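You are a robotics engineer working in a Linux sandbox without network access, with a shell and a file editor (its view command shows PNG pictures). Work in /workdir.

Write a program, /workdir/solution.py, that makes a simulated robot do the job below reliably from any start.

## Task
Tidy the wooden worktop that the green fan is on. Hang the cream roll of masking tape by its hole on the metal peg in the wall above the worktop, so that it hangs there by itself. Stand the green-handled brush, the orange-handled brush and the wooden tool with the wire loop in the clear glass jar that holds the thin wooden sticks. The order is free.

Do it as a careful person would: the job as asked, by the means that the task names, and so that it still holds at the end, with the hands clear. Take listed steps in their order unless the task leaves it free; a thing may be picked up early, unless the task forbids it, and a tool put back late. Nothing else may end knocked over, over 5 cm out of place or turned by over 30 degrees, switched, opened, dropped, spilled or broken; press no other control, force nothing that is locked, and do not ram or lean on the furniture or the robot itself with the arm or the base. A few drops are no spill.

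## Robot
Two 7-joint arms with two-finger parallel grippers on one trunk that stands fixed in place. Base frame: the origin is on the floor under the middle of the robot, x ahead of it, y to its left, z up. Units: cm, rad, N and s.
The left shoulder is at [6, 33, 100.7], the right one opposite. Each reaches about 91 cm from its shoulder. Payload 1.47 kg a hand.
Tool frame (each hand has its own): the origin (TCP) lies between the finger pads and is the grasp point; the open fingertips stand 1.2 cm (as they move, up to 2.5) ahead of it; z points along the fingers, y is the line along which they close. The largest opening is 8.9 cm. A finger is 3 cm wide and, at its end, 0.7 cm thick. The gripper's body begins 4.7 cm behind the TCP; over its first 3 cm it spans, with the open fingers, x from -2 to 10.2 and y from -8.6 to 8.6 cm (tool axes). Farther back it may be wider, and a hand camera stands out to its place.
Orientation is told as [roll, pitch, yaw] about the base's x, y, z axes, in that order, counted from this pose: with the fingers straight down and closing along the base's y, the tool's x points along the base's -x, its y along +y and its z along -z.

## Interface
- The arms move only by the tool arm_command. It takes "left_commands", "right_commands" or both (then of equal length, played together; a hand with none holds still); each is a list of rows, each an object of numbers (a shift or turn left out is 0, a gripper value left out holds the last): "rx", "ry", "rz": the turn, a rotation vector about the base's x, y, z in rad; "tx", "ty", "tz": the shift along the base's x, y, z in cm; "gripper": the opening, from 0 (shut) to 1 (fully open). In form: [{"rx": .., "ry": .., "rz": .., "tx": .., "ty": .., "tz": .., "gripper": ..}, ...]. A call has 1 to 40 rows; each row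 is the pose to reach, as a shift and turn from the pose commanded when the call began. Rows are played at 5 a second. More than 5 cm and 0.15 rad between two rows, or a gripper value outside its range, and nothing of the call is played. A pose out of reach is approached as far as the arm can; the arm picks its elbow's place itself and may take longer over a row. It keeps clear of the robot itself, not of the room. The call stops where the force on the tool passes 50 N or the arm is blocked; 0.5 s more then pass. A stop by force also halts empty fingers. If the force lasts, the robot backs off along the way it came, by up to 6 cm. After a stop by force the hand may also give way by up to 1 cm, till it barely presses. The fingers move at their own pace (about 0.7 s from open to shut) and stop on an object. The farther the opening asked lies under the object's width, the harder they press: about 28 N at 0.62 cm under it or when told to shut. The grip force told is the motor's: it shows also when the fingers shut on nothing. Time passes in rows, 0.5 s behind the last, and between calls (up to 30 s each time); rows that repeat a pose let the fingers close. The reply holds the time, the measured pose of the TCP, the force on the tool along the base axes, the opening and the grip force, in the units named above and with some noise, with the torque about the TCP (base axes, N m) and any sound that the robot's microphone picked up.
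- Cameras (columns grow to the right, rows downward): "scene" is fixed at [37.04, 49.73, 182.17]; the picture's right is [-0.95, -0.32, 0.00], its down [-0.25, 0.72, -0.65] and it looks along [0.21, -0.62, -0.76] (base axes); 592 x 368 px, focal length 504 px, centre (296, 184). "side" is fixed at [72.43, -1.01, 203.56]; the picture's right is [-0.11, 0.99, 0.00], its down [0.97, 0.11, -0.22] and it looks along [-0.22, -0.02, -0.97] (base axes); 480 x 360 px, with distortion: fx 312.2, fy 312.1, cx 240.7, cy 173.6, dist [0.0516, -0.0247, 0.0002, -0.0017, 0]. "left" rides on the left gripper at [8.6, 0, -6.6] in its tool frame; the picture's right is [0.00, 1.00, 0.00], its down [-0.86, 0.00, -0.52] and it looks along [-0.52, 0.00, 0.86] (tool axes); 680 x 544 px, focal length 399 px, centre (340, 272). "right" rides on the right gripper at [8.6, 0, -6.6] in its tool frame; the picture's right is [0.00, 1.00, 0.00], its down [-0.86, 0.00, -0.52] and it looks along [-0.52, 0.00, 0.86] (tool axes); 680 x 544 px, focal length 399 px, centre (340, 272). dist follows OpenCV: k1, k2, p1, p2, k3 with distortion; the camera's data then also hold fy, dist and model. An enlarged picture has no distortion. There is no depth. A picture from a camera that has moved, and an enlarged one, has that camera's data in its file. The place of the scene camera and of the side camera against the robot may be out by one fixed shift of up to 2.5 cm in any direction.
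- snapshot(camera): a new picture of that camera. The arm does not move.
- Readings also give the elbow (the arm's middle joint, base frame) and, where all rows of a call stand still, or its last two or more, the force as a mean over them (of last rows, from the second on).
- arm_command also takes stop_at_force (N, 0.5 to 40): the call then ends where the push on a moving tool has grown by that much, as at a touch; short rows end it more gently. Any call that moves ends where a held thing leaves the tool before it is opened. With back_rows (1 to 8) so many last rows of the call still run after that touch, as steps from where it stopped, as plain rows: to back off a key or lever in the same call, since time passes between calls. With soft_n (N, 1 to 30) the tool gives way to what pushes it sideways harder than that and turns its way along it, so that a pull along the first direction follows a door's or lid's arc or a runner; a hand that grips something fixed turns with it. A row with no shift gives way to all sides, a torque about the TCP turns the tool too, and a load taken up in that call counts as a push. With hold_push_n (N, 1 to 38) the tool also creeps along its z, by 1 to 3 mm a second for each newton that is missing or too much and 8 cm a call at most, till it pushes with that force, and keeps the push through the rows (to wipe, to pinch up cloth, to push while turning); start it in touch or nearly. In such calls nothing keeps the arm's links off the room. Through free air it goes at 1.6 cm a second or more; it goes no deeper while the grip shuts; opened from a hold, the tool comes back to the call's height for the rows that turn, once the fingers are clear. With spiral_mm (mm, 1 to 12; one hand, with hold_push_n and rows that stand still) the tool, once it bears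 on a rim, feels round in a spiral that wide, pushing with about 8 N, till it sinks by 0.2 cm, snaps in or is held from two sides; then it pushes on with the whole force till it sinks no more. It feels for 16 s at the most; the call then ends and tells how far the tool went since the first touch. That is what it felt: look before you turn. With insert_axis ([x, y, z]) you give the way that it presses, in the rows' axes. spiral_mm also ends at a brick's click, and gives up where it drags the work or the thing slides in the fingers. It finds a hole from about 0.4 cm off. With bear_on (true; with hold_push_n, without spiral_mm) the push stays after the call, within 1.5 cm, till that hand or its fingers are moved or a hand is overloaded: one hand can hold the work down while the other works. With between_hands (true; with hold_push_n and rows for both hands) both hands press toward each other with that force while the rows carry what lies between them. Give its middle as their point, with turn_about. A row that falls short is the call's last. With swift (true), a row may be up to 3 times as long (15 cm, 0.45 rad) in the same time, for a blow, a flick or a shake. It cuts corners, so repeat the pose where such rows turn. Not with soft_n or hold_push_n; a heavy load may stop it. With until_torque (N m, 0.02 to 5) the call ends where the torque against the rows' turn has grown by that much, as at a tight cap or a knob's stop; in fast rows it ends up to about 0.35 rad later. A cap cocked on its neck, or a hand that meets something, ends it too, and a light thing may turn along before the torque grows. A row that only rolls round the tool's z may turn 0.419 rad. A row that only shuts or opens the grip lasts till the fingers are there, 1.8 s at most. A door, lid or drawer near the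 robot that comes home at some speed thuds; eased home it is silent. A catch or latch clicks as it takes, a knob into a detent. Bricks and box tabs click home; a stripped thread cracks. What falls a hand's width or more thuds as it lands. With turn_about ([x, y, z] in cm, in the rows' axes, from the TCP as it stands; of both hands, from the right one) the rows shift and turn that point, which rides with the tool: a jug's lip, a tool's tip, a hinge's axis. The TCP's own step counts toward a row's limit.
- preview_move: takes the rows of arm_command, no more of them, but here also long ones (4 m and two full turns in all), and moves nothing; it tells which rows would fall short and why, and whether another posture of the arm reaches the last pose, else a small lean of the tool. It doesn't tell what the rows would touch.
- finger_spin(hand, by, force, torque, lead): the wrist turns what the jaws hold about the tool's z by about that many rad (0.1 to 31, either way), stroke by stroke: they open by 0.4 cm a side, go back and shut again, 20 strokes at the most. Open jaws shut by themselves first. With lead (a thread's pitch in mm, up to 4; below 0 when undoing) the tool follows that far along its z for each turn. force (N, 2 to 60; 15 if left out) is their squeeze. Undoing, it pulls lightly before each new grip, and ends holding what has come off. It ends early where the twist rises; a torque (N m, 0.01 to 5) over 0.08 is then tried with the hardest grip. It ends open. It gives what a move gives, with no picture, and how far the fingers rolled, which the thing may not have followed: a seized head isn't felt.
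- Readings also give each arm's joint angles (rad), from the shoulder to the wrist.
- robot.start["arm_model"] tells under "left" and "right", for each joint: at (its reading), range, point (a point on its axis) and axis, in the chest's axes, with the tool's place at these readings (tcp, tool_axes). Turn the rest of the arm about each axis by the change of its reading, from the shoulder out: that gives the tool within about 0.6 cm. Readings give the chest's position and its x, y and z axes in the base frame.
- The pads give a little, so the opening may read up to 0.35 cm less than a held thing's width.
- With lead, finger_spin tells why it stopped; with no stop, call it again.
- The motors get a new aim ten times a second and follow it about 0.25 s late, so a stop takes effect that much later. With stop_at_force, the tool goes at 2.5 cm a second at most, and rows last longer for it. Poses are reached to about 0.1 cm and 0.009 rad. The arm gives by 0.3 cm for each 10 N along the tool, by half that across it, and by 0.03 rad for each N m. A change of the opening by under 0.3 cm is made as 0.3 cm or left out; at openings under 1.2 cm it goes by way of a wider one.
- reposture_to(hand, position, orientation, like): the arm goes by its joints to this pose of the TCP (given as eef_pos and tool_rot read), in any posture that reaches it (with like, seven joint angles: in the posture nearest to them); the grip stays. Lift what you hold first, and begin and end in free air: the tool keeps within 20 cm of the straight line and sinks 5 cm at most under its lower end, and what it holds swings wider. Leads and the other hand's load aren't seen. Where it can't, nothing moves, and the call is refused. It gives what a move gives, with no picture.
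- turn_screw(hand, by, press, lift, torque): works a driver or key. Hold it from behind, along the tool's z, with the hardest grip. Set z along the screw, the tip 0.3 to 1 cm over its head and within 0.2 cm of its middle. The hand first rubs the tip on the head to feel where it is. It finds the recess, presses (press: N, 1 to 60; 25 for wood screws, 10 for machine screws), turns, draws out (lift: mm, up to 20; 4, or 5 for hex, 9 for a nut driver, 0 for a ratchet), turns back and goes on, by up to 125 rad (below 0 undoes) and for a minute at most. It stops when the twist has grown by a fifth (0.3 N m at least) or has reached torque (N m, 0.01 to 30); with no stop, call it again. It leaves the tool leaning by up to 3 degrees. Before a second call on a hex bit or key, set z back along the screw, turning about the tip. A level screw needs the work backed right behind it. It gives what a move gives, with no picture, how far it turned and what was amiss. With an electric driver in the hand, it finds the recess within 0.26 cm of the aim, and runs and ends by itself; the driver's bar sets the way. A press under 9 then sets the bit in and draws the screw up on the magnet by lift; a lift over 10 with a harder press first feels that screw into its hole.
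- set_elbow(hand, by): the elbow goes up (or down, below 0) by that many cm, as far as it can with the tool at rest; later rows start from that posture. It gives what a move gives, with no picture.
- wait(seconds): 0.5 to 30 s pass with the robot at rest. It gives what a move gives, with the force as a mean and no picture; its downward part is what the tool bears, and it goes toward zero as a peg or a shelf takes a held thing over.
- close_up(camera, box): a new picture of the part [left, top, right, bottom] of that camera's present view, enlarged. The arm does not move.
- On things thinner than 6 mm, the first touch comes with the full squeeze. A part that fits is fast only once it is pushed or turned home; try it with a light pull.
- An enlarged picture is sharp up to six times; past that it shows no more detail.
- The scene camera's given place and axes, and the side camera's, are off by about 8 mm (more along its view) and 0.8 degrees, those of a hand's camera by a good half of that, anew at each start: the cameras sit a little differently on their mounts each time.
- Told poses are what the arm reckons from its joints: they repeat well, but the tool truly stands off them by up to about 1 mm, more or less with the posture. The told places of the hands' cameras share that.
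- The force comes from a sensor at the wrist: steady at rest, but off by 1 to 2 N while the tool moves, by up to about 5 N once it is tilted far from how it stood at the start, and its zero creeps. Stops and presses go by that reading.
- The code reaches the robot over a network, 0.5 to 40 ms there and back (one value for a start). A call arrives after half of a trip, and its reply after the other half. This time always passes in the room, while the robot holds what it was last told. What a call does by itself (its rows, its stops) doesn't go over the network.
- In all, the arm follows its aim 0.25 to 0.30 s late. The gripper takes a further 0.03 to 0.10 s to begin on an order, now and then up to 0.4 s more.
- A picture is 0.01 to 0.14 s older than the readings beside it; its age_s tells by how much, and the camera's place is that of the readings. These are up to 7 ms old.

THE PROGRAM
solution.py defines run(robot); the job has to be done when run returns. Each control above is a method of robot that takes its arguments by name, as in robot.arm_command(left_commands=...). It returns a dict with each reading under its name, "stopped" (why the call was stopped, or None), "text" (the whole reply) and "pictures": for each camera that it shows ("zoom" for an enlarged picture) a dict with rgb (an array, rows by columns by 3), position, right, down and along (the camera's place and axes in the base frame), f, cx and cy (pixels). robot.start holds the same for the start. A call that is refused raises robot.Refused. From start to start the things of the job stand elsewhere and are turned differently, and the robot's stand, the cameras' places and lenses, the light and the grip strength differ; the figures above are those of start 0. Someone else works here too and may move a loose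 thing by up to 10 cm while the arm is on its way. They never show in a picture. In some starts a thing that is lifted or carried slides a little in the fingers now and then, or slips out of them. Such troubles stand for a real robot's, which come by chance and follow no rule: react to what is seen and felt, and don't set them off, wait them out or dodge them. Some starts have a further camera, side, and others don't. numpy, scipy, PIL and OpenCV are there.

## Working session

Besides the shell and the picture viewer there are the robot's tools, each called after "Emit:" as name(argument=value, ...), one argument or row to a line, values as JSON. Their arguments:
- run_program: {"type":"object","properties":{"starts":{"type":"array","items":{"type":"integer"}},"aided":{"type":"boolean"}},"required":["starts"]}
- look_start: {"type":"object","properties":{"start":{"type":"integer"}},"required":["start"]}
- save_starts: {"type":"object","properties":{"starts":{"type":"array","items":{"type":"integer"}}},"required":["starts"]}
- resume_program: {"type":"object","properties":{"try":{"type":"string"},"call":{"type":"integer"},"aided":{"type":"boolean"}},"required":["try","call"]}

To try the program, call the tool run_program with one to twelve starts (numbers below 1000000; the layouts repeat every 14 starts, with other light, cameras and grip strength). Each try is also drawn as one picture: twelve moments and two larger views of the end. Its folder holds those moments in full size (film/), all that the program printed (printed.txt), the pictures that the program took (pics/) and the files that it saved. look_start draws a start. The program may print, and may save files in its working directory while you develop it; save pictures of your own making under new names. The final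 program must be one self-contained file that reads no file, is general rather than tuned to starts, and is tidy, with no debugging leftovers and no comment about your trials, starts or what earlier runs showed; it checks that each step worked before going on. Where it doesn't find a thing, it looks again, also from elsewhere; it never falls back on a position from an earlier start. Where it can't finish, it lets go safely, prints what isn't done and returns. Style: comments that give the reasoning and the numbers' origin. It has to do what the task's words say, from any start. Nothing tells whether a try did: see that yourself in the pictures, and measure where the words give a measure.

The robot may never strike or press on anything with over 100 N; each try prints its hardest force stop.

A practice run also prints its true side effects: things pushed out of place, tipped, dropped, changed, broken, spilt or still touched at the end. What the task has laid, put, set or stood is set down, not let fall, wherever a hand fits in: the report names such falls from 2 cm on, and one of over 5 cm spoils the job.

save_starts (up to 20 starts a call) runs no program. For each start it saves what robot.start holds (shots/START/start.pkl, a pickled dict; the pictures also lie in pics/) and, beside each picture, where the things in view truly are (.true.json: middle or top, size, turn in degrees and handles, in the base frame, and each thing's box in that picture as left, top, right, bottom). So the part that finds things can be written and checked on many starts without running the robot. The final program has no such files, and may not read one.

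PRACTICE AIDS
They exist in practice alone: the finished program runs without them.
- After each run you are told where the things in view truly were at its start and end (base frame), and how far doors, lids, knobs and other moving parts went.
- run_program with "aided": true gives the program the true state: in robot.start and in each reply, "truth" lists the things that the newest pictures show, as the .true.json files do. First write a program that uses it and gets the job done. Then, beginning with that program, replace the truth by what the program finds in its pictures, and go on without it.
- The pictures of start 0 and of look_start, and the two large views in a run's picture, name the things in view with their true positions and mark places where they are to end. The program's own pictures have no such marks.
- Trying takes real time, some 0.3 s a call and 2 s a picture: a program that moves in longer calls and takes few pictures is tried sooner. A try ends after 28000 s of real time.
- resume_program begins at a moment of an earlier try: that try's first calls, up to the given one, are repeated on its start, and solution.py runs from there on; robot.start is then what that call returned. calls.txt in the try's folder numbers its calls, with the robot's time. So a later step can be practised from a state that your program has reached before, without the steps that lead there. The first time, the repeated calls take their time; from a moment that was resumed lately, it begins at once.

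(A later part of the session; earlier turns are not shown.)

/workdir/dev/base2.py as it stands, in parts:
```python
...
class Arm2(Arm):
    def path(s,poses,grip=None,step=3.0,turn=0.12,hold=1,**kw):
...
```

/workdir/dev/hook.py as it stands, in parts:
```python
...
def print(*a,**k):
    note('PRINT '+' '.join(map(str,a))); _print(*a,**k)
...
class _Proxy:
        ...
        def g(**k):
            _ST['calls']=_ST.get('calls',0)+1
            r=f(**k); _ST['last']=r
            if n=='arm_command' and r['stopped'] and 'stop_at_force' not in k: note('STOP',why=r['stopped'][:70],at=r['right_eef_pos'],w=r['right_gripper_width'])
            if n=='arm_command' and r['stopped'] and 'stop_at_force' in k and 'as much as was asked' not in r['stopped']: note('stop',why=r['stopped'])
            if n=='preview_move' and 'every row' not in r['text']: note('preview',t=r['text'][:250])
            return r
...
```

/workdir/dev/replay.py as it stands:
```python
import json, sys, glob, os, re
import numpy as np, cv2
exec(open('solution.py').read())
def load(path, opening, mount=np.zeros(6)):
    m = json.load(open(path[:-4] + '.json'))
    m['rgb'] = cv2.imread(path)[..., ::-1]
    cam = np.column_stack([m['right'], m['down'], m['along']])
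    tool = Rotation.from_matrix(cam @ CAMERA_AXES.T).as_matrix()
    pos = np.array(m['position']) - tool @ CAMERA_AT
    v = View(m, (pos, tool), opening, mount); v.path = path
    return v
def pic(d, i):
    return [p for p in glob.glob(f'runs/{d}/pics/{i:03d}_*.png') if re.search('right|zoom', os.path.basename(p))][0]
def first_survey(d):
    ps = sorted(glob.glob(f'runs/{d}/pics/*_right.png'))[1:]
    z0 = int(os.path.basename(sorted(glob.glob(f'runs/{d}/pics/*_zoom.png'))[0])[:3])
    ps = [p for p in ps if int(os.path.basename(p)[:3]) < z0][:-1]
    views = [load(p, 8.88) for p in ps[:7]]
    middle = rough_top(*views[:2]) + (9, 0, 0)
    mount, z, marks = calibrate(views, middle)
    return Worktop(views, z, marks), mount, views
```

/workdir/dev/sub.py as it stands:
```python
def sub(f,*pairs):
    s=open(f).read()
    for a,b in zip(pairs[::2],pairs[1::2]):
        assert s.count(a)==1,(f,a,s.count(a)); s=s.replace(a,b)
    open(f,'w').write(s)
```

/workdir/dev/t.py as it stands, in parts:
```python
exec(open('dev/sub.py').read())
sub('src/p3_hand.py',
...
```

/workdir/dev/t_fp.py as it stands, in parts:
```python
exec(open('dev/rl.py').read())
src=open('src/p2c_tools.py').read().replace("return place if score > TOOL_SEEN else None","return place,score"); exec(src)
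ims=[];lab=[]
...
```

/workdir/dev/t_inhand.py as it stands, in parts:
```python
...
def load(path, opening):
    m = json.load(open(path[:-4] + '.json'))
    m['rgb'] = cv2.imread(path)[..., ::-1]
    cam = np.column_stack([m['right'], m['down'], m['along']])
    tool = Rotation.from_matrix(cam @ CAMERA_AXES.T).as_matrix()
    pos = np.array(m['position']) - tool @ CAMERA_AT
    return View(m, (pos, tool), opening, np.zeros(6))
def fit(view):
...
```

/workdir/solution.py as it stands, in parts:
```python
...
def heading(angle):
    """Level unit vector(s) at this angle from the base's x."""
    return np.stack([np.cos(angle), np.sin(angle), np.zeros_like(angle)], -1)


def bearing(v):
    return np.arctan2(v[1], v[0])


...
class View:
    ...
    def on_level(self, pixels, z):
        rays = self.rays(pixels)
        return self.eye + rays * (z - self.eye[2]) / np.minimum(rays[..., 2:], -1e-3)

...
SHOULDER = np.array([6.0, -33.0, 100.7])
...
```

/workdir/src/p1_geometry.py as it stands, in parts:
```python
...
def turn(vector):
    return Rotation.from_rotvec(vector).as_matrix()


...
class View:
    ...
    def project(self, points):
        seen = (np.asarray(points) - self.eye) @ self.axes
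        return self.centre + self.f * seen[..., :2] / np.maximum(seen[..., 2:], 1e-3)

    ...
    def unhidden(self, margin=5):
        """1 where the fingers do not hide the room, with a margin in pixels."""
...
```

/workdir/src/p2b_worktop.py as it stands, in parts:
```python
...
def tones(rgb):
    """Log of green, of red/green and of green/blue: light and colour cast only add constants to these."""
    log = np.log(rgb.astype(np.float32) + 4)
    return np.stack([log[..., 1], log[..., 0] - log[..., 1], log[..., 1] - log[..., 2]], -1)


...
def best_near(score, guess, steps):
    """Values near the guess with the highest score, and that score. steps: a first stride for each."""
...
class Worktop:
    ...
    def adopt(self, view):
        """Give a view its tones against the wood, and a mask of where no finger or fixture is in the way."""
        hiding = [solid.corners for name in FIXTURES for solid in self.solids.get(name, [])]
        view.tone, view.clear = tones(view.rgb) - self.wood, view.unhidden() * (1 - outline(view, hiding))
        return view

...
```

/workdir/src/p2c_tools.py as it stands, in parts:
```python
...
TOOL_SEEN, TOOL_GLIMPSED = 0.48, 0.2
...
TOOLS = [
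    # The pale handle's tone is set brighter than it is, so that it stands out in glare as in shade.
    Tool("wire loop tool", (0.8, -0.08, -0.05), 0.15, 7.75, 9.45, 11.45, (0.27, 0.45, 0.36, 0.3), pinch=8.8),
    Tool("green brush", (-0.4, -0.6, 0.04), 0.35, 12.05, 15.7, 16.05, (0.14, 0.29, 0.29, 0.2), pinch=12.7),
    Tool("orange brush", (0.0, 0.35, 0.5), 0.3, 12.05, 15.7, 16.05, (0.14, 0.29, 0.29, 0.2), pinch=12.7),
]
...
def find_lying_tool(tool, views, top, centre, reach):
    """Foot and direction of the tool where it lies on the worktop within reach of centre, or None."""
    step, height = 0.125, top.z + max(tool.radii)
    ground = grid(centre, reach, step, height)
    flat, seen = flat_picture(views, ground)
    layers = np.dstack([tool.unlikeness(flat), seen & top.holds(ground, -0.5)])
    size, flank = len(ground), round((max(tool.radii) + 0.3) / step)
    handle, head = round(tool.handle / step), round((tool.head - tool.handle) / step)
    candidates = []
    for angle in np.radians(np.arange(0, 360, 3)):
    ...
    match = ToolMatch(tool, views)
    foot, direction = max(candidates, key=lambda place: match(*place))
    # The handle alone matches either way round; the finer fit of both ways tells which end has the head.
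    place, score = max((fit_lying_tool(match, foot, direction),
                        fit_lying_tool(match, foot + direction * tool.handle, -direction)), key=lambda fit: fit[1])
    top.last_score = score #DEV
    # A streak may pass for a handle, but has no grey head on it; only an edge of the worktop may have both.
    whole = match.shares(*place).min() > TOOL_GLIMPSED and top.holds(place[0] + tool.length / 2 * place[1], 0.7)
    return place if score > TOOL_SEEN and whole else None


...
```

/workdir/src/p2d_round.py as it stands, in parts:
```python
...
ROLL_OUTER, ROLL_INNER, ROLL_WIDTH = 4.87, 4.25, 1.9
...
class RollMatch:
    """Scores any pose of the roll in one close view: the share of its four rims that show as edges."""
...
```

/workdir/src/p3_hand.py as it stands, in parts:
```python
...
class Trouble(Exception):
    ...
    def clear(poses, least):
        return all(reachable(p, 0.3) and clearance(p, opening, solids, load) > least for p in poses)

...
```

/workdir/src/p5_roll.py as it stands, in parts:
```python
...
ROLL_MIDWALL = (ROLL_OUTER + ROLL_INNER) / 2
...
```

View /workdir/dev/m1.png

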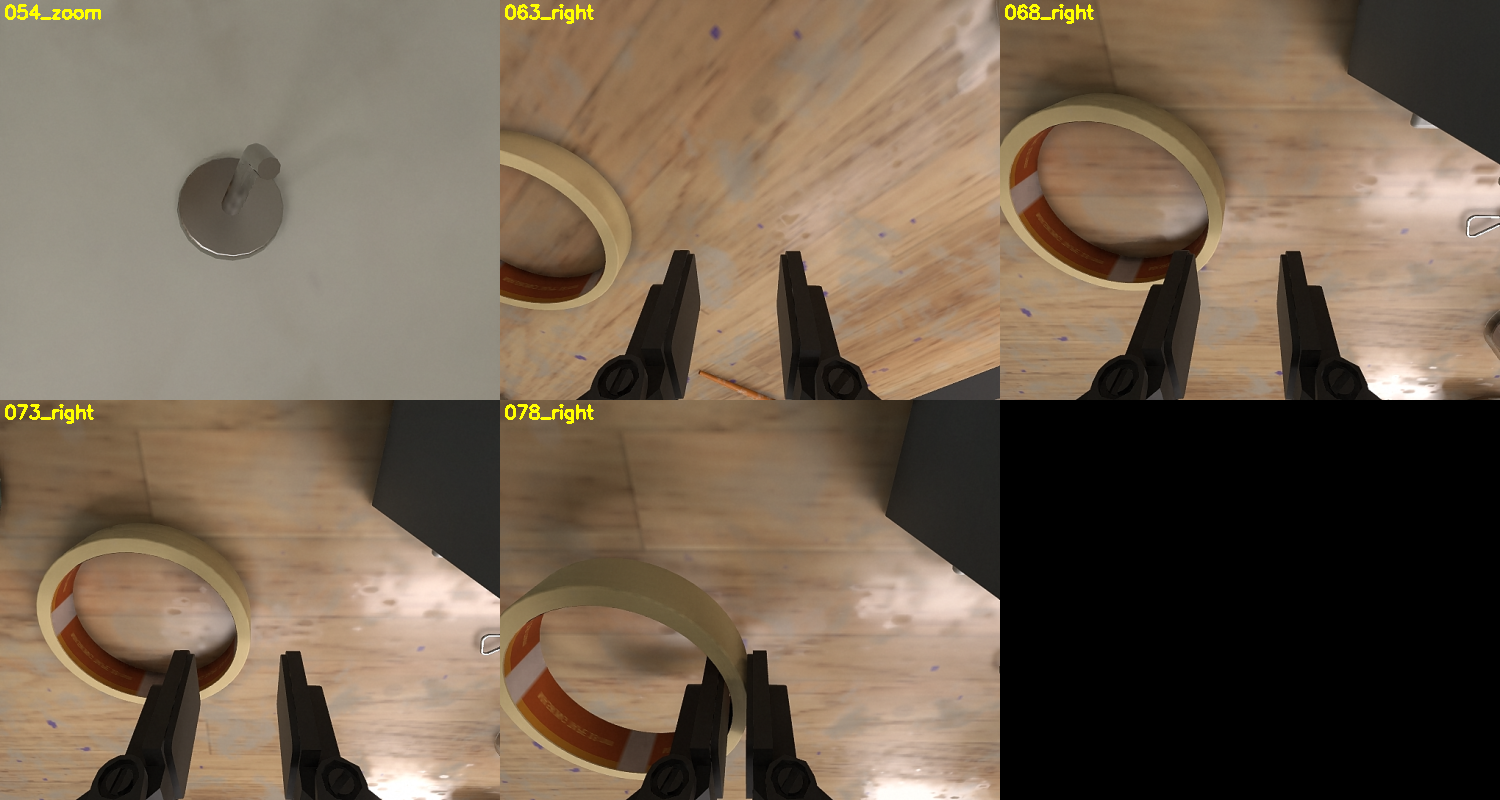

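```bash
cd /workdir && cat > dev/t_69315.py <<'EOF'
__name__ = 'x'
exec(open('dev/t_inhand.py').read())
tiles = []
for i in (78, 83, 227, 232, 236)[:2]:
    v = load(f'runs/023_start69315/pics/{i:03d}_right.png', 0.85)
    v.tone = tones(v.rgb); v.clear = v.unhidden()
    values, best, px = fit(v)
    print(i, values.round(2), round(best, 3), v.f, v.tool_pose[0].round(1))
    im = (v.rgb[..., ::-1] * (0.5 + 0.5 * v.clear[..., None])).astype(np.uint8).copy()
    for p in px.reshape(-1, 2): cv2.circle(im, tuple(int(a) for a in p), 2, (0, 255, 0), -1)
    tiles.append(im)
cv2.imwrite('dev/m1.png', np.hstack(tiles))
EOF
python dev/t_69315.py
```

```text
78 [0.12 1.2  0.04 0.93] 0.281 399.1 [ 59.5 -20.7  92.3]
83 [-0.2   1.03 -0.19  1.  ] 0.162 399.1 [ 72.1   0.5 126.3]
```

View /workdir/dev/m1.png

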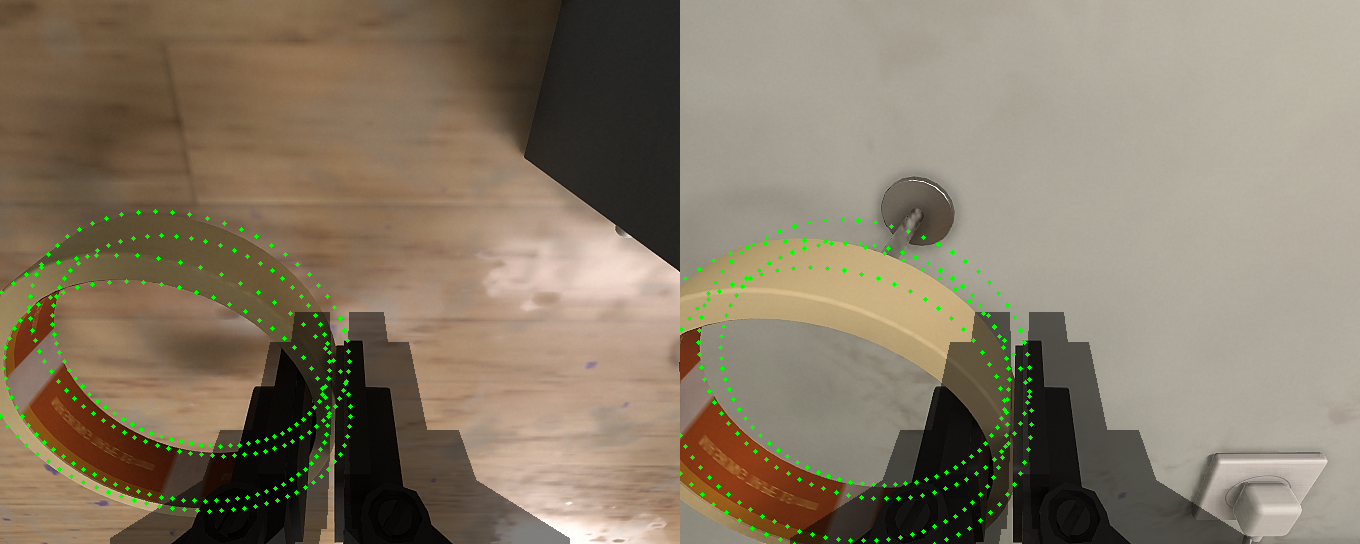

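```bash
cd /workdir && cat > dev/t_69315.py <<'EOF'
exec(open('dev/replay.py').read())
d = '023_start69315'
top, mount, views = first_survey(d)
print(mount.round(3))
tiles = []
for i in (78, 83):
    v = top.adopt(load(pic(d, i), 0.85, mount))
    match, (position, tool) = RollMatch(v), v.tool_pose
    def placed(x, z, tip, squash=1.0, y=0, rx=0):
        frame = turn((rx, 0, 0)) @ np.diag([1, squash, 1]) @ turn((0, tip, 0)) @ np.diag([1.0, -1.0, -1.0])
        return np.array([x, y - ROLL_MIDWALL * squash, z]) - frame[:, 2] * ROLL_WIDTH / 2, frame
    def score(values):
        foot, frame = placed(*values)
        return match(position + tool @ foot, tool @ frame)
    tried = itertools.product(np.arange(-1.6, 1.7, 0.2), np.arange(-1.4, 3.6, 0.2), np.arange(-0.6, 0.61, 0.06), (0.88, 0.92, 0.96, 1))
    values, best = max((best_near(score, start, (0.1, 0.1, 0.03, 0.02)) for start in sorted(tried, key=score)[-4:]), key=lambda fit: fit[1])
    print(i, values.round(2), round(best, 3))
    v6, b6 = best_near(score, [*values, 0, 0], (0.1, 0.1, 0.03, 0.02, 0.1, 0.03)); print('  6dof', v6.round(2), round(b6, 3))
    foot, frame = placed(*values)
    px = v.project(position + (foot + match.rims @ frame.T) @ tool.T)
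    im = (v.rgb[..., ::-1] * (0.5 + 0.5 * v.unhidden()[..., None])).astype(np.uint8).copy()
    for p in px.reshape(-1, 2): cv2.circle(im, tuple(int(a) for a in p), 2, (0, 255, 0), -1)
    tiles.append(im)
cv2.imwrite('dev/m1.png', np.hstack(tiles))
EOF
python dev/t_69315.py; sed -n 68,84p runs/023_start69315/calls.txt | tr '\n' ';'
```

```text
[-0.001 -0.002 -0.007  0.483 -0.333  0.335]
78 [ 0.01  1.81 -0.    0.9 ] 0.352
  6dof [ 0.01  1.79 -0.    0.9   0.05 -0.01] 0.357
83 [-0.    0.69  0.05  0.92] 0.254
  6dof [-0.    0.69  0.04  0.92 -0.02 -0.02] 0.264
68 119.0 s snapshot;69 120.4 s preview_move;70 125.2 s arm_command;71 127.7 s arm_command;72 132.5 s arm_command;73 134.1 s arm_command;74 135.6 s arm_command;75 135.8 s preview_move;76 140.1 s arm_command;77 140.2 s preview_move;78 145.4 s arm_command;79 145.4 s snapshot;80 145.6 s preview_move;81 148.7 s arm_command;82 148.8 s snapshot;83 148.9 s preview_move;84 154.3 s arm_command;
```

View /workdir/dev/m1.png

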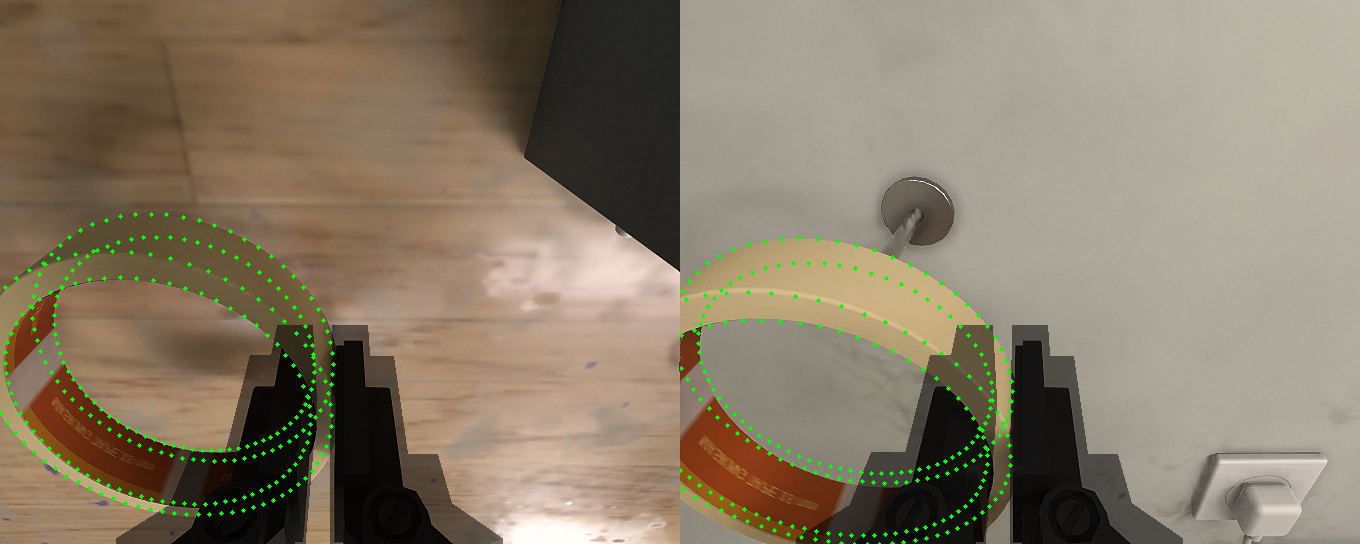

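```bash
cd /workdir && python - <<'EOF'
exec(open('dev/sub.py').read())
sub('src/p2c_tools.py',
'''    """Foot and direction of the tool where it lies on the worktop within reach of centre, or None."""''',
'''    """The likeliest place (foot and direction) of the tool on the worktop within reach of centre, and its score."""''',
'''    return place if score > TOOL_SEEN and whole else None''',
'''    return place, score if whole else 0.0''')
EOF
grep -n "DEV" src/p2c_tools.py src/p4_scene.py src/p5_roll.py src/p6_stand.py src/p7_run.py | cut -c1-170; python dev/build.py final; cp solution.py dev/lib_tmp.py; cp dev/final_v2.py solution.py
sed -i "s/exec(open('solution.py').read())/exec(open('dev\/lib_tmp.py').read())/" dev/replay.py
cat > dev/t_scores.py <<'EOF'
import os
os.environ['OMP_NUM_THREADS'] = os.environ['OPENBLAS_NUM_THREADS'] = '1'
exec(open('dev/replay.py').read())
cv2.setNumThreads(1)
import pickle
def auto(path, mount):
    v = load(path, 3.2, mount); g = v.rgb.mean(-1)
    def dark(o):
        v.opening = o; m = v.unhidden(0) == 0
        return np.sum((45 - np.minimum(g[m], 90)))
    v.opening = max((0.0, 0.8, 1.8, 2.2, 2.6, 3.2, 8.88), key=dark)
    return v
def one(d):
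    top, mount, first = first_survey(d)
    ps = [p for p in sorted(glob.glob(f'runs/{d}/pics/*.png')) if re.search('right|zoom', os.path.basename(p))][1:]
    eyes = [np.array(json.load(open(p[:-4] + '.json'))['position']) for p in ps]
    out, i = [], 0
    def add(kind, views, centre, reach):
        for tool in TOOLS:
            place, score = find_lying_tool(tool, views, top, centre, reach)
            out.append((d, kind, [os.path.basename(v.path)[:3] for v in views], tool.name, place, score, centre))
    add('survey', first, top.middle, 34)
    i = 9
    while i < len(ps) - 1:
        h = [e[2] - top.z for e in eyes[i:i + 5]]
        if len(h) == 5 and all('right' in p for p in ps[i:i + 5]) and min(h) > 41 and abs(h[1] - 50) < 1:
            add('survey', [top.adopt(auto(p, mount)) for p in ps[i:i + 5]], top.middle, 34); i += 5
        elif all('right' in p for p in ps[i:i + 2]) and all(32.5 < x < 39.5 and abs(x - 36) > 0.3 for x in h[:2]) and np.linalg.norm(eyes[i] - eyes[i + 1]) < 14:
            vs = [top.adopt(auto(p, mount)) for p in ps[i:i + 2]]
            aim = np.mean([v.on_level(v.centre, top.z + 0.3) for v in vs], 0)
            add('close', vs, aim + 6 * heading(bearing(aim - SHOULDER)), 19); i += 2
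        else: i += 1
    return out
if __name__ == '__main__':
    from multiprocessing import Pool
    ds = [os.path.basename(p) for p in sorted(glob.glob('runs/02[123]_start*'))]
    with Pool(2) as pool: res = sum(pool.map(one, ds, 1), [])
    pickle.dump(res, open('dev/scores.pkl', 'wb')); print(len(res))
EOF
time python dev/t_scores.py
```

```text
src/p2c_tools.py:98:    top.last_score = score #DEV
src/p2c_tools.py:148:    note("tool held", gain=gain / tool.handle, start=along[start], end=along[end] - tool.handle, skew=middle[start], step=steps[end]) #DEV
src/p4_scene.py:123:        note("survey", roll=self.roll, rs=score, **{t.name[:4]: p[0] for t, p in self.lying.items()}) #DEV
src/p4_scene.py:158:        note("peg", peg=middle, miss=miss, s=[f[1] for f in fits]) #DEV
src/p4_scene.py:166:        note("jar side", s=score, d=jar - self.jar) #DEV
src/p4_scene.py:181:            note("jar top", jar=jar, s=score) #DEV
src/p4_scene.py:194:        note("grip", w=hand.opening) #DEV
src/p5_roll.py:32:    note("roll look", roll=roll, s=score) #DEV
src/p5_roll.py:79:    note("roll held", s=best, xz=values[:2], tip=np.degrees(values[2]), k=values[3], w=scene.hand.opening, j=scene.hand.reading["right_joint angles"]) #
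src/p5_roll.py:118:    note("roll lowered", by=(pose[0] - hand.pose[0]), touched=touched, F=hand.reading["right_wrist_force"], w=hand.opening, j=hand.reading["right_joint
src/p5_roll.py:142:        note("roll hangs", s=best, at=values) #DEV
src/p6_stand.py:88:    note("tool look", s=scene.top.last_score, centre=place and place[0] + place[1] * tool.length / 2, yaw=place and np.degrees(bearing(place[1]))) #DEV
src/p6_stand.py:100:    note("glimpse", s=score, aside=np.cross(direction, shift)[2], along=shift @ direction) #DEV
src/p6_stand.py:117:        note("grasp", tool=tool.name, s=grasp.along, jar=grasp.for_jar, ang=np.degrees(hand_angles(grasp.pose)), op=grasp.opening, room=room_for(grasp
src/p6_stand.py:123:        note("touch", dz=hand.pose[0][2] - grasp.pose[0][2]) #DEV
src/p6_stand.py:156:    scene.picture() #DEV
src/p6_stand.py:159:    note("laid", centre=centre, yaw=np.degrees(bearing(place[1]))) #DEV
src/p6_stand.py:191:    note("sides", best=[(int(round(np.degrees(s))), cost(s)) for s in sides[:4]]) #DEV
src/p6_stand.py:233:    note("   est in hand", at=held[0] + held[1] * tool.length / 2, w=scene.hand.opening) #DEV
src/p6_stand.py:240:    scene.picture() #DEV
src/p6_stand.py:246:    note("inserted", side=np.degrees(side), touched=touched, foot=hand.pose[0] + hand.pose[1] @ held[0] - scene.jar, depth=depth) #DEV
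src/p6_stand.py:287:        note("stands", s=[standing_score(t, view, scene.jar) for t in TOOLS]) #DEV
src/p7_run.py:47:    if scene.top: scene.picture() #DEV
1548 lines
Still running in the background as job /tmp/bash_jobs.1000/8f80344a6780 (pid 8145).
```

```bash
cd /workdir && cp -r src dev/src_bak4 && sed -n 14,24p src/p4_scene.py && sed -n 108,137p src/p4_scene.py && sed -n 78,135p src/p6_stand.py && sed -n 224,282p src/p6_stand.py && cat src/p7_run.py | sed -n 24,82p; grep -n "find_lying_tool\|last_score\|look_at_tool\|let_into_jar" dev/*.py | grep -v "lib_tmp\|final_v" | cut -c1-120
```

```text
class Scene:
    def __init__(self, hand):
        self.hand, self.top = hand, None
        self.jar = self.roll = self.peg = None      # the middles of their feet; the peg's on the wall
        self.lying = {}                             # tool: (foot, direction)
        self.load = []                              # points of what the hand holds, in the tool frame
        self.taken_at = None                        # the pose and the opening with which it was picked up
        self.let_into_jar = set()                   # tools that left the fingers with their foot in the jar
        self.surveys = 0

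                return views
        raise Trouble("the views of the worktop did not agree")

    def survey(self):
        """Find the fixtures, the jar and whatever lies on the worktop anew. What is not seen is forgotten."""
        if self.top is None:
            views = self.find_worktop()
        else:
            views = self.survey_views(self.top.middle)
            self.top.find_fixtures(views)
        top = self.top
        roll, score = find_round(views, ROLL_CIRCLES, top.middle, LEVEL, 32, top.holds)
        self.roll = roll if score > ROLL_SEEN else None
        places = {tool: find_lying_tool(tool, views, top, top.middle, 34) for tool in TOOLS}
        self.lying = {tool: place for tool, place in places.items() if place}
        note("survey", roll=self.roll, rs=score, **{t.name[:4]: p[0] for t, p in self.lying.items()}) #DEV
        # From this far the glass is faint, so the likeliest places are checked from above. The roll's
        # rings partly match the jar's circles, so its place is left out.
        ruled_out = [] if self.roll is None else [self.roll]
        for _ in range(3):
            self.jar, _ = find_round(views, JAR_CIRCLES, top.middle, LEVEL, 32, lambda places: np.all(
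                [top.holds(places, 1), *(np.linalg.norm(places - spot, axis=-1) > 7 for spot in ruled_out)], axis=0))
            ruled_out.append(self.jar)
            with contextlib.suppress(Trouble):
                self.look_into_jar()
                return
        raise Trouble("the jar was not found")

    def look_at_wall(self, target, offset, zoom=None):
        """With the camera under the hand it looks ahead while the fingers still point well down. That keeps


def look_at_tool(scene, tool):
    """Find the tool anew from close above, and return how far it has moved. Two views a sidestep apart agree
    only on what lies on the wood, not on glare or the sticks. They aim short, to see past the fingers."""
    before = tool_points(tool, scene.lying[tool])
    centre = before.mean(0)
    out = heading(bearing(centre - SHOULDER))
    views = [scene.look(centre + 33 * UP + aside * np.cross(UP, out), centre - 6 * out, out) for aside in (4, -4)]
    place = find_lying_tool(tool, views, scene.top, centre, 19)
    note("tool look", s=scene.top.last_score, centre=place and place[0] + place[1] * tool.length / 2, yaw=place and np.degrees(bearing(place[1]))) #DEV
    if place is None:
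        raise Trouble(f"the {tool.name} is no longer near where it was seen")
    scene.lying[tool] = place
    return np.linalg.norm(tool_points(tool, place) - before, axis=1).max()


def tool_in_place(scene, tool, grasp):
    """Whether the tool still shows at its place, from just above the grasp. Only a plain view tells it lengthwise."""
    foot, direction = scene.lying[tool]
    seen, score = fit_lying_tool(ToolMatch(tool, [scene.picture()]), foot, direction)
    shift = seen[0] - foot + grasp.along * (seen[1] - direction)
    note("glimpse", s=score, aside=np.cross(direction, shift)[2], along=shift @ direction) #DEV
    return (score > TOOL_GLIMPSED and abs(np.cross(direction, shift)[2]) < 0.3
            and (score < TOOL_SEEN or abs(shift @ direction) < 0.8))


def take_tool(scene, tool):
    """Grip the tool and lift it a little. Returns the grasp."""
    hand, doubted = scene.hand, False
    for _ in range(5):
        # If the look from above finds it unmoved after a doubt, the fingers only hid it.
        certain = look_at_tool(scene, tool) < 0.4 and doubted
        for grasp in tool_grasps(scene, tool):
            hand.grip(grasp.opening)
            if scene.reach(shifted(grasp.pose, HOVER * UP)):
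                break
        else:
            raise Trouble(f"the hand cannot get at the {tool.name}")
        note("grasp", tool=tool.name, s=grasp.along, jar=grasp.for_jar, ang=np.degrees(hand_angles(grasp.pose)), op=grasp.opening, room=room_for(grasp, scene.solids("worktop", tool.name)), j=hand.reading["right_joint angles"]) #DEV
        doubted = not (certain or tool_in_place(scene, tool, grasp))
        if doubted:
            continue
        if not hand.feel(shifted(grasp.pose, 0.5 * UP), 3.0, 0.3):
            hand.feel(shifted(grasp.pose, -0.8 * UP), 3.0, 0.08)      # slowly, so that the pads barely press the wood
        note("touch", dz=hand.pose[0][2] - grasp.pose[0][2]) #DEV
        # Higher than the wood, the fingers have come down on the tool or on something else.
        if hand.pose[0][2] - grasp.pose[0][2] < 0.35:
            hand.go(shifted(hand.pose, 0.05 * UP))
            width = 2 * tool.radius(grasp.along)
            if scene.shut_on(max(width - 0.4, 0.2), width + 0.35, [tool_points(tool, grasp.held)]):
                del scene.lying[tool]
                scene.let_into_jar.discard(tool)
                return grasp
        hand.go(shifted(grasp.pose, HOVER * UP), 1.0)
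    raise Trouble(f"the fingers did not get hold of the {tool.name}")


    return False


def lower_into_jar(scene, tool, gripped, side):
    """From beside the jar, take the tool down into it. False, with the tool outside again, if it did not go in."""
    hand, out = scene.hand, heading(side)
    held = held_tool(tool, scene.picture(), gripped)
    if held is None:
        raise Trouble(f"the {tool.name} is not seen in the hand")
    note("   est in hand", at=held[0] + held[1] * tool.length / 2, w=scene.hand.opening) #DEV
    scene.load = [tool_points(tool, held)]
    if not scene.sees_jar():
        return False
    # The foot comes in over the rim from outside the sticks' reach.
    outside, entry = (holding_pose(held, scene.jar + ABOVE_RIM + away * out, side) for away in (7, ENTRY_RADIUS))
    hand.follow(between(hand.pose, outside, 2.0) + between(outside, entry, 1.0))
    scene.picture() #DEV
    # Down till the foot feels the floor or the fingers are 0.35 cm above the rim.
    points = entry[0] + hand_points(RELEASE_OPENING) @ entry[1].T - scene.jar
    over_rim = points[np.linalg.norm(points[:, :2], axis=1) < JAR_RADIUS + 0.3]
    depth = min(over_rim[:, 2].min() - JAR_HEIGHT - 0.35, ABOVE_RIM[2] - JAR_FLOOR + 0.4)
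    touched = hand.feel(shifted(entry, -depth * UP), 2.5, 0.3)
    note("inserted", side=np.degrees(side), touched=touched, foot=hand.pose[0] + hand.pose[1] @ held[0] - scene.jar, depth=depth) #DEV
    # Stopped over 1.5 cm short, it has met a stick or the rim, unless it has slipped in by itself.
    if hand.shut or (entry[0][2] - hand.pose[0][2] > depth - 1.5 and scene.sees_jar()):
        return True
    hand.follow(between(hand.pose, entry, 1.0) + between(entry, outside, 1.0))
    return False


def stand_tool(scene, tool, gripped, sides):
    hand, tried = scene.hand, []
    for _ in range(5):
        side = next((side for side in sides if wait_by_jar(scene, gripped, side)), None)
        if side is None:
            raise Trouble("the hand cannot get at the jar")
        if lower_into_jar(scene, tool, gripped, side):
            scene.let_go(RELEASE_OPENING)
            scene.let_into_jar.add(tool)
            hand.go(withdrawn(hand.pose, side), 0.7)
            hand.go(shifted(hand.pose, 5 * UP + heading(side)))
            return
        tried.append(side)
        sides = entry_sides(scene, tried)
    raise Trouble(f"the {tool.name} did not go into the jar")


def carry_to_jar(scene, tool):
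    # The jar is looked into first, so that the tool is carried only a short way, and low.
    sides = entry_sides(scene, [])
    for _ in range(4):
        grasp = take_tool(scene, tool)
        if grasp.for_jar:
            return stand_tool(scene, tool, grasp.held, sides)
        lay_tool(scene, tool, grasp)
    raise Trouble(f"the {tool.name} could not be turned to suit the hand")


def shows_in_jar(scene, tool):
    if not roll_hangs(scene):
        raise Trouble("the roll is not seen on the peg")


def tidy_tool(scene, tool):
    """Stand the tool in the jar if it lies on the worktop, and see that it stands there."""
    if tool in scene.lying:
        if tool in scene.let_into_jar and shows_in_jar(scene, tool):
            del scene.lying[tool]       # what was taken for it outside is something else
            return
        carry_to_jar(scene, tool)
    if shows_in_jar(scene, tool):
        return
    if tool not in scene.let_into_jar:
        raise Trouble(f"the {tool.name} is not seen in the jar")
    # Pale wood behind glass and brushes may not show at all. It went in, so it is there unless it lies outside.
    scene.survey()
    if tool in scene.lying:
        raise Trouble(f"the {tool.name} lies outside the jar")


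def recover(scene):
    """Put back what the hand still holds, and withdraw."""
    if scene.top: scene.picture() #DEV
    if scene.load and not scene.hand.shut:
        scene.put_back()
    scene.load = []
    if scene.top:
        scene.rest()


def run(robot):
    """Go through the things in rounds. A setback passes on to the next thing, after a fresh survey.
    Once all are in place, one more round only looks whether they have stayed there."""
    scene, undone, surveyed = Scene(Hand(robot)), set(THINGS), False
    park_left_arm(robot)
    for _ in range(ROUNDS):
        last_look = not undone
        for thing in THINGS:
            try:
                if not surveyed:
                    recover(scene)
                    scene.survey()
                    surveyed = True
                if thing is ROLL:
                    tidy_roll(scene)
                else:
                    tidy_tool(scene, thing)
                undone.discard(thing)
            except (Trouble, robot.Refused) as trouble:
                print(f"Setback with the {thing.name}: {trouble}")
                undone.add(thing)
                surveyed = False
        if last_look and not undone:
            break
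    for _ in range(3):
        try:
            recover(scene)
            break
dev/fake.py:31:    W=Worktop.__new__(Worktop); W.z=87.0; W.low=jar[:2]+(-22.8,-8); W.high=jar[:2]+(34.7,51.8); W.last_sc
dev/fake.py:59:    G.update(roll_in_place=lambda s:True,roll_in_hand=rih,roll_hangs=rh,tool_in_place=lambda *a:True,find
dev/t_57722.py:9:    print(name, find_lying_tool(tool, vs, top, top.middle, 34))
dev/t_cal.py:16:    idx=list(range(7))+V.who('look_at_tool')[:6]+V.who('roll_in_place')[:1]+V.who('tool_in_place')[1:3]
dev/t_cal3.py:15:    for name,idx in (('survey',list(range(7))),('+33',list(range(7))+V.who('look_at_tool')[:2]),('+hove
dev/t_fp.py:13:            (f,dd),s=find_lying_tool(t,vs,W,W.middle,34); c=f+dd*t.length/2
dev/t_fp2.py:6:        print(n,k,[(find_lying_tool(t,vs,W,W.middle,34) is not None,round(W.last_score,2)) for t in TOOLS
dev/t_gate.py:10:        V,W,d=rl(13,n); sv=V.who('survey_views'); lk=V.who('look_at_tool')
dev/t_gate.py:15:            p=find_lying_tool(t,vs,W,c,34 if len(vs)>2 else 19)
dev/t_gate.py:18:            if e is not None: pos.append(W.last_score); err.append(e)
dev/t_gate.py:19:            elif not lies: neg.append(W.last_score)
dev/t_scores.py:20:            place, score = find_lying_tool(tool, views, top, centre, reach)
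dev/t_st.py:3:    V,W,d=rl(13,n); sv=V.who('survey_views'); lk=V.who('look_at_tool')
dev/t_st.py:5:        if len(sv)>k: print(n,'survey',[(find_lying_tool(t,[V[i] for i in sv[k:k+5]],W,W.middle,34) is not
```

```bash
cd /workdir && cat > dev/t_scores2.py <<'EOF'
import pickle, numpy as np
R = pickle.load(open('dev/scores.pkl', 'rb'))
bins = [0, 0.01, .2, .25, .3, .35, .4, .45, .48, .52, .56, .6, .65, .7, 1]
print(' ' * 22, bins)
L = {'wire loop tool': 11.45, 'green brush': 16.05, 'orange brush': 16.05}
for kind in ('survey', 'close'):
    for t in L:
        print(kind.ljust(7), t.ljust(15), np.histogram([r[5] for r in R if r[1] == kind and r[3] == t], bins)[0])
print()
for r in R:
    mid = r[4][0] + r[4][1] * L[r[3]] / 2
    aimed = r[1] == 'survey' or np.linalg.norm(mid - r[6]) < 7
    if (0.33 < r[5] < 0.56) and (aimed or r[5] > 0.42):
        print(r[0][9:], r[1], r[2][0], r[3][:5], round(r[5], 2), mid[:2].round(0), int(np.degrees(np.arctan2(r[4][1][1], r[4][1][0]))), '' if r[1] == 'survey' else round(float(np.linalg.norm(mid - r[6]))))
EOF
python dev/t_scores2.py
```

```text
                       [0, 0.01, 0.2, 0.25, 0.3, 0.35, 0.4, 0.45, 0.48, 0.52, 0.56, 0.6, 0.65, 0.7, 1]
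survey  wire loop tool  [14  0  0  1  2  1  0  1  0  0  1  3  6 36]
survey  green brush     [18  0  0  0  0  0  0  0  0  0  0  1  9 37]
survey  orange brush    [18  0  0  0  0  0  0  0  0  0  0  2 15 30]
close   wire loop tool  [92  0 12  0  1  8  2  0  0  1  1  0  0 73]
close   green brush     [108   0   0   0   0   0   1   1   0   1   0   1   0  78]
close   orange brush    [ 75   0   0   0   1   2   0   3   2   1   4   1   1 100]

201 survey 305 wire  0.33 [ 81. -27.] 99 
205 close 220 orang 0.51 [55. -5.] -102 14
206 close 217 wire  0.36 [40. -7.] -85 2
208 close 258 wire  0.43 [ 53. -30.] -78 15
209 close 127 orang 0.48 [ 44. -14.] 102 11
4216 close 129 orang 0.47 [ 40. -20.] 73 18
5318 close 143 green 0.55 [36.  3.] 166 13
6421 close 133 green 0.44 [ 36. -10.] 6 12
14142 close 227 wire  0.43 [ 49. -29.] 117 13
16180 close 124 green 0.47 [58. -5.] -108 17
16180 close 213 wire  0.38 [40. -7.] -85 3
17320 close 135 orang 0.5 [ 40. -20.] 73 19
31400 survey 277 wire  0.37 [ 76. -22.] 103 
57722 survey 069 wire  0.47 [ 46. -37.] 148 
57722 close 144 wire  0.56 [ 46. -37.] 148 14
73205 close 130 orang 0.45 [ 45. -14.] 102 18
86603 close 128 orang 0.54 [ 45. -14.] 102 11
```

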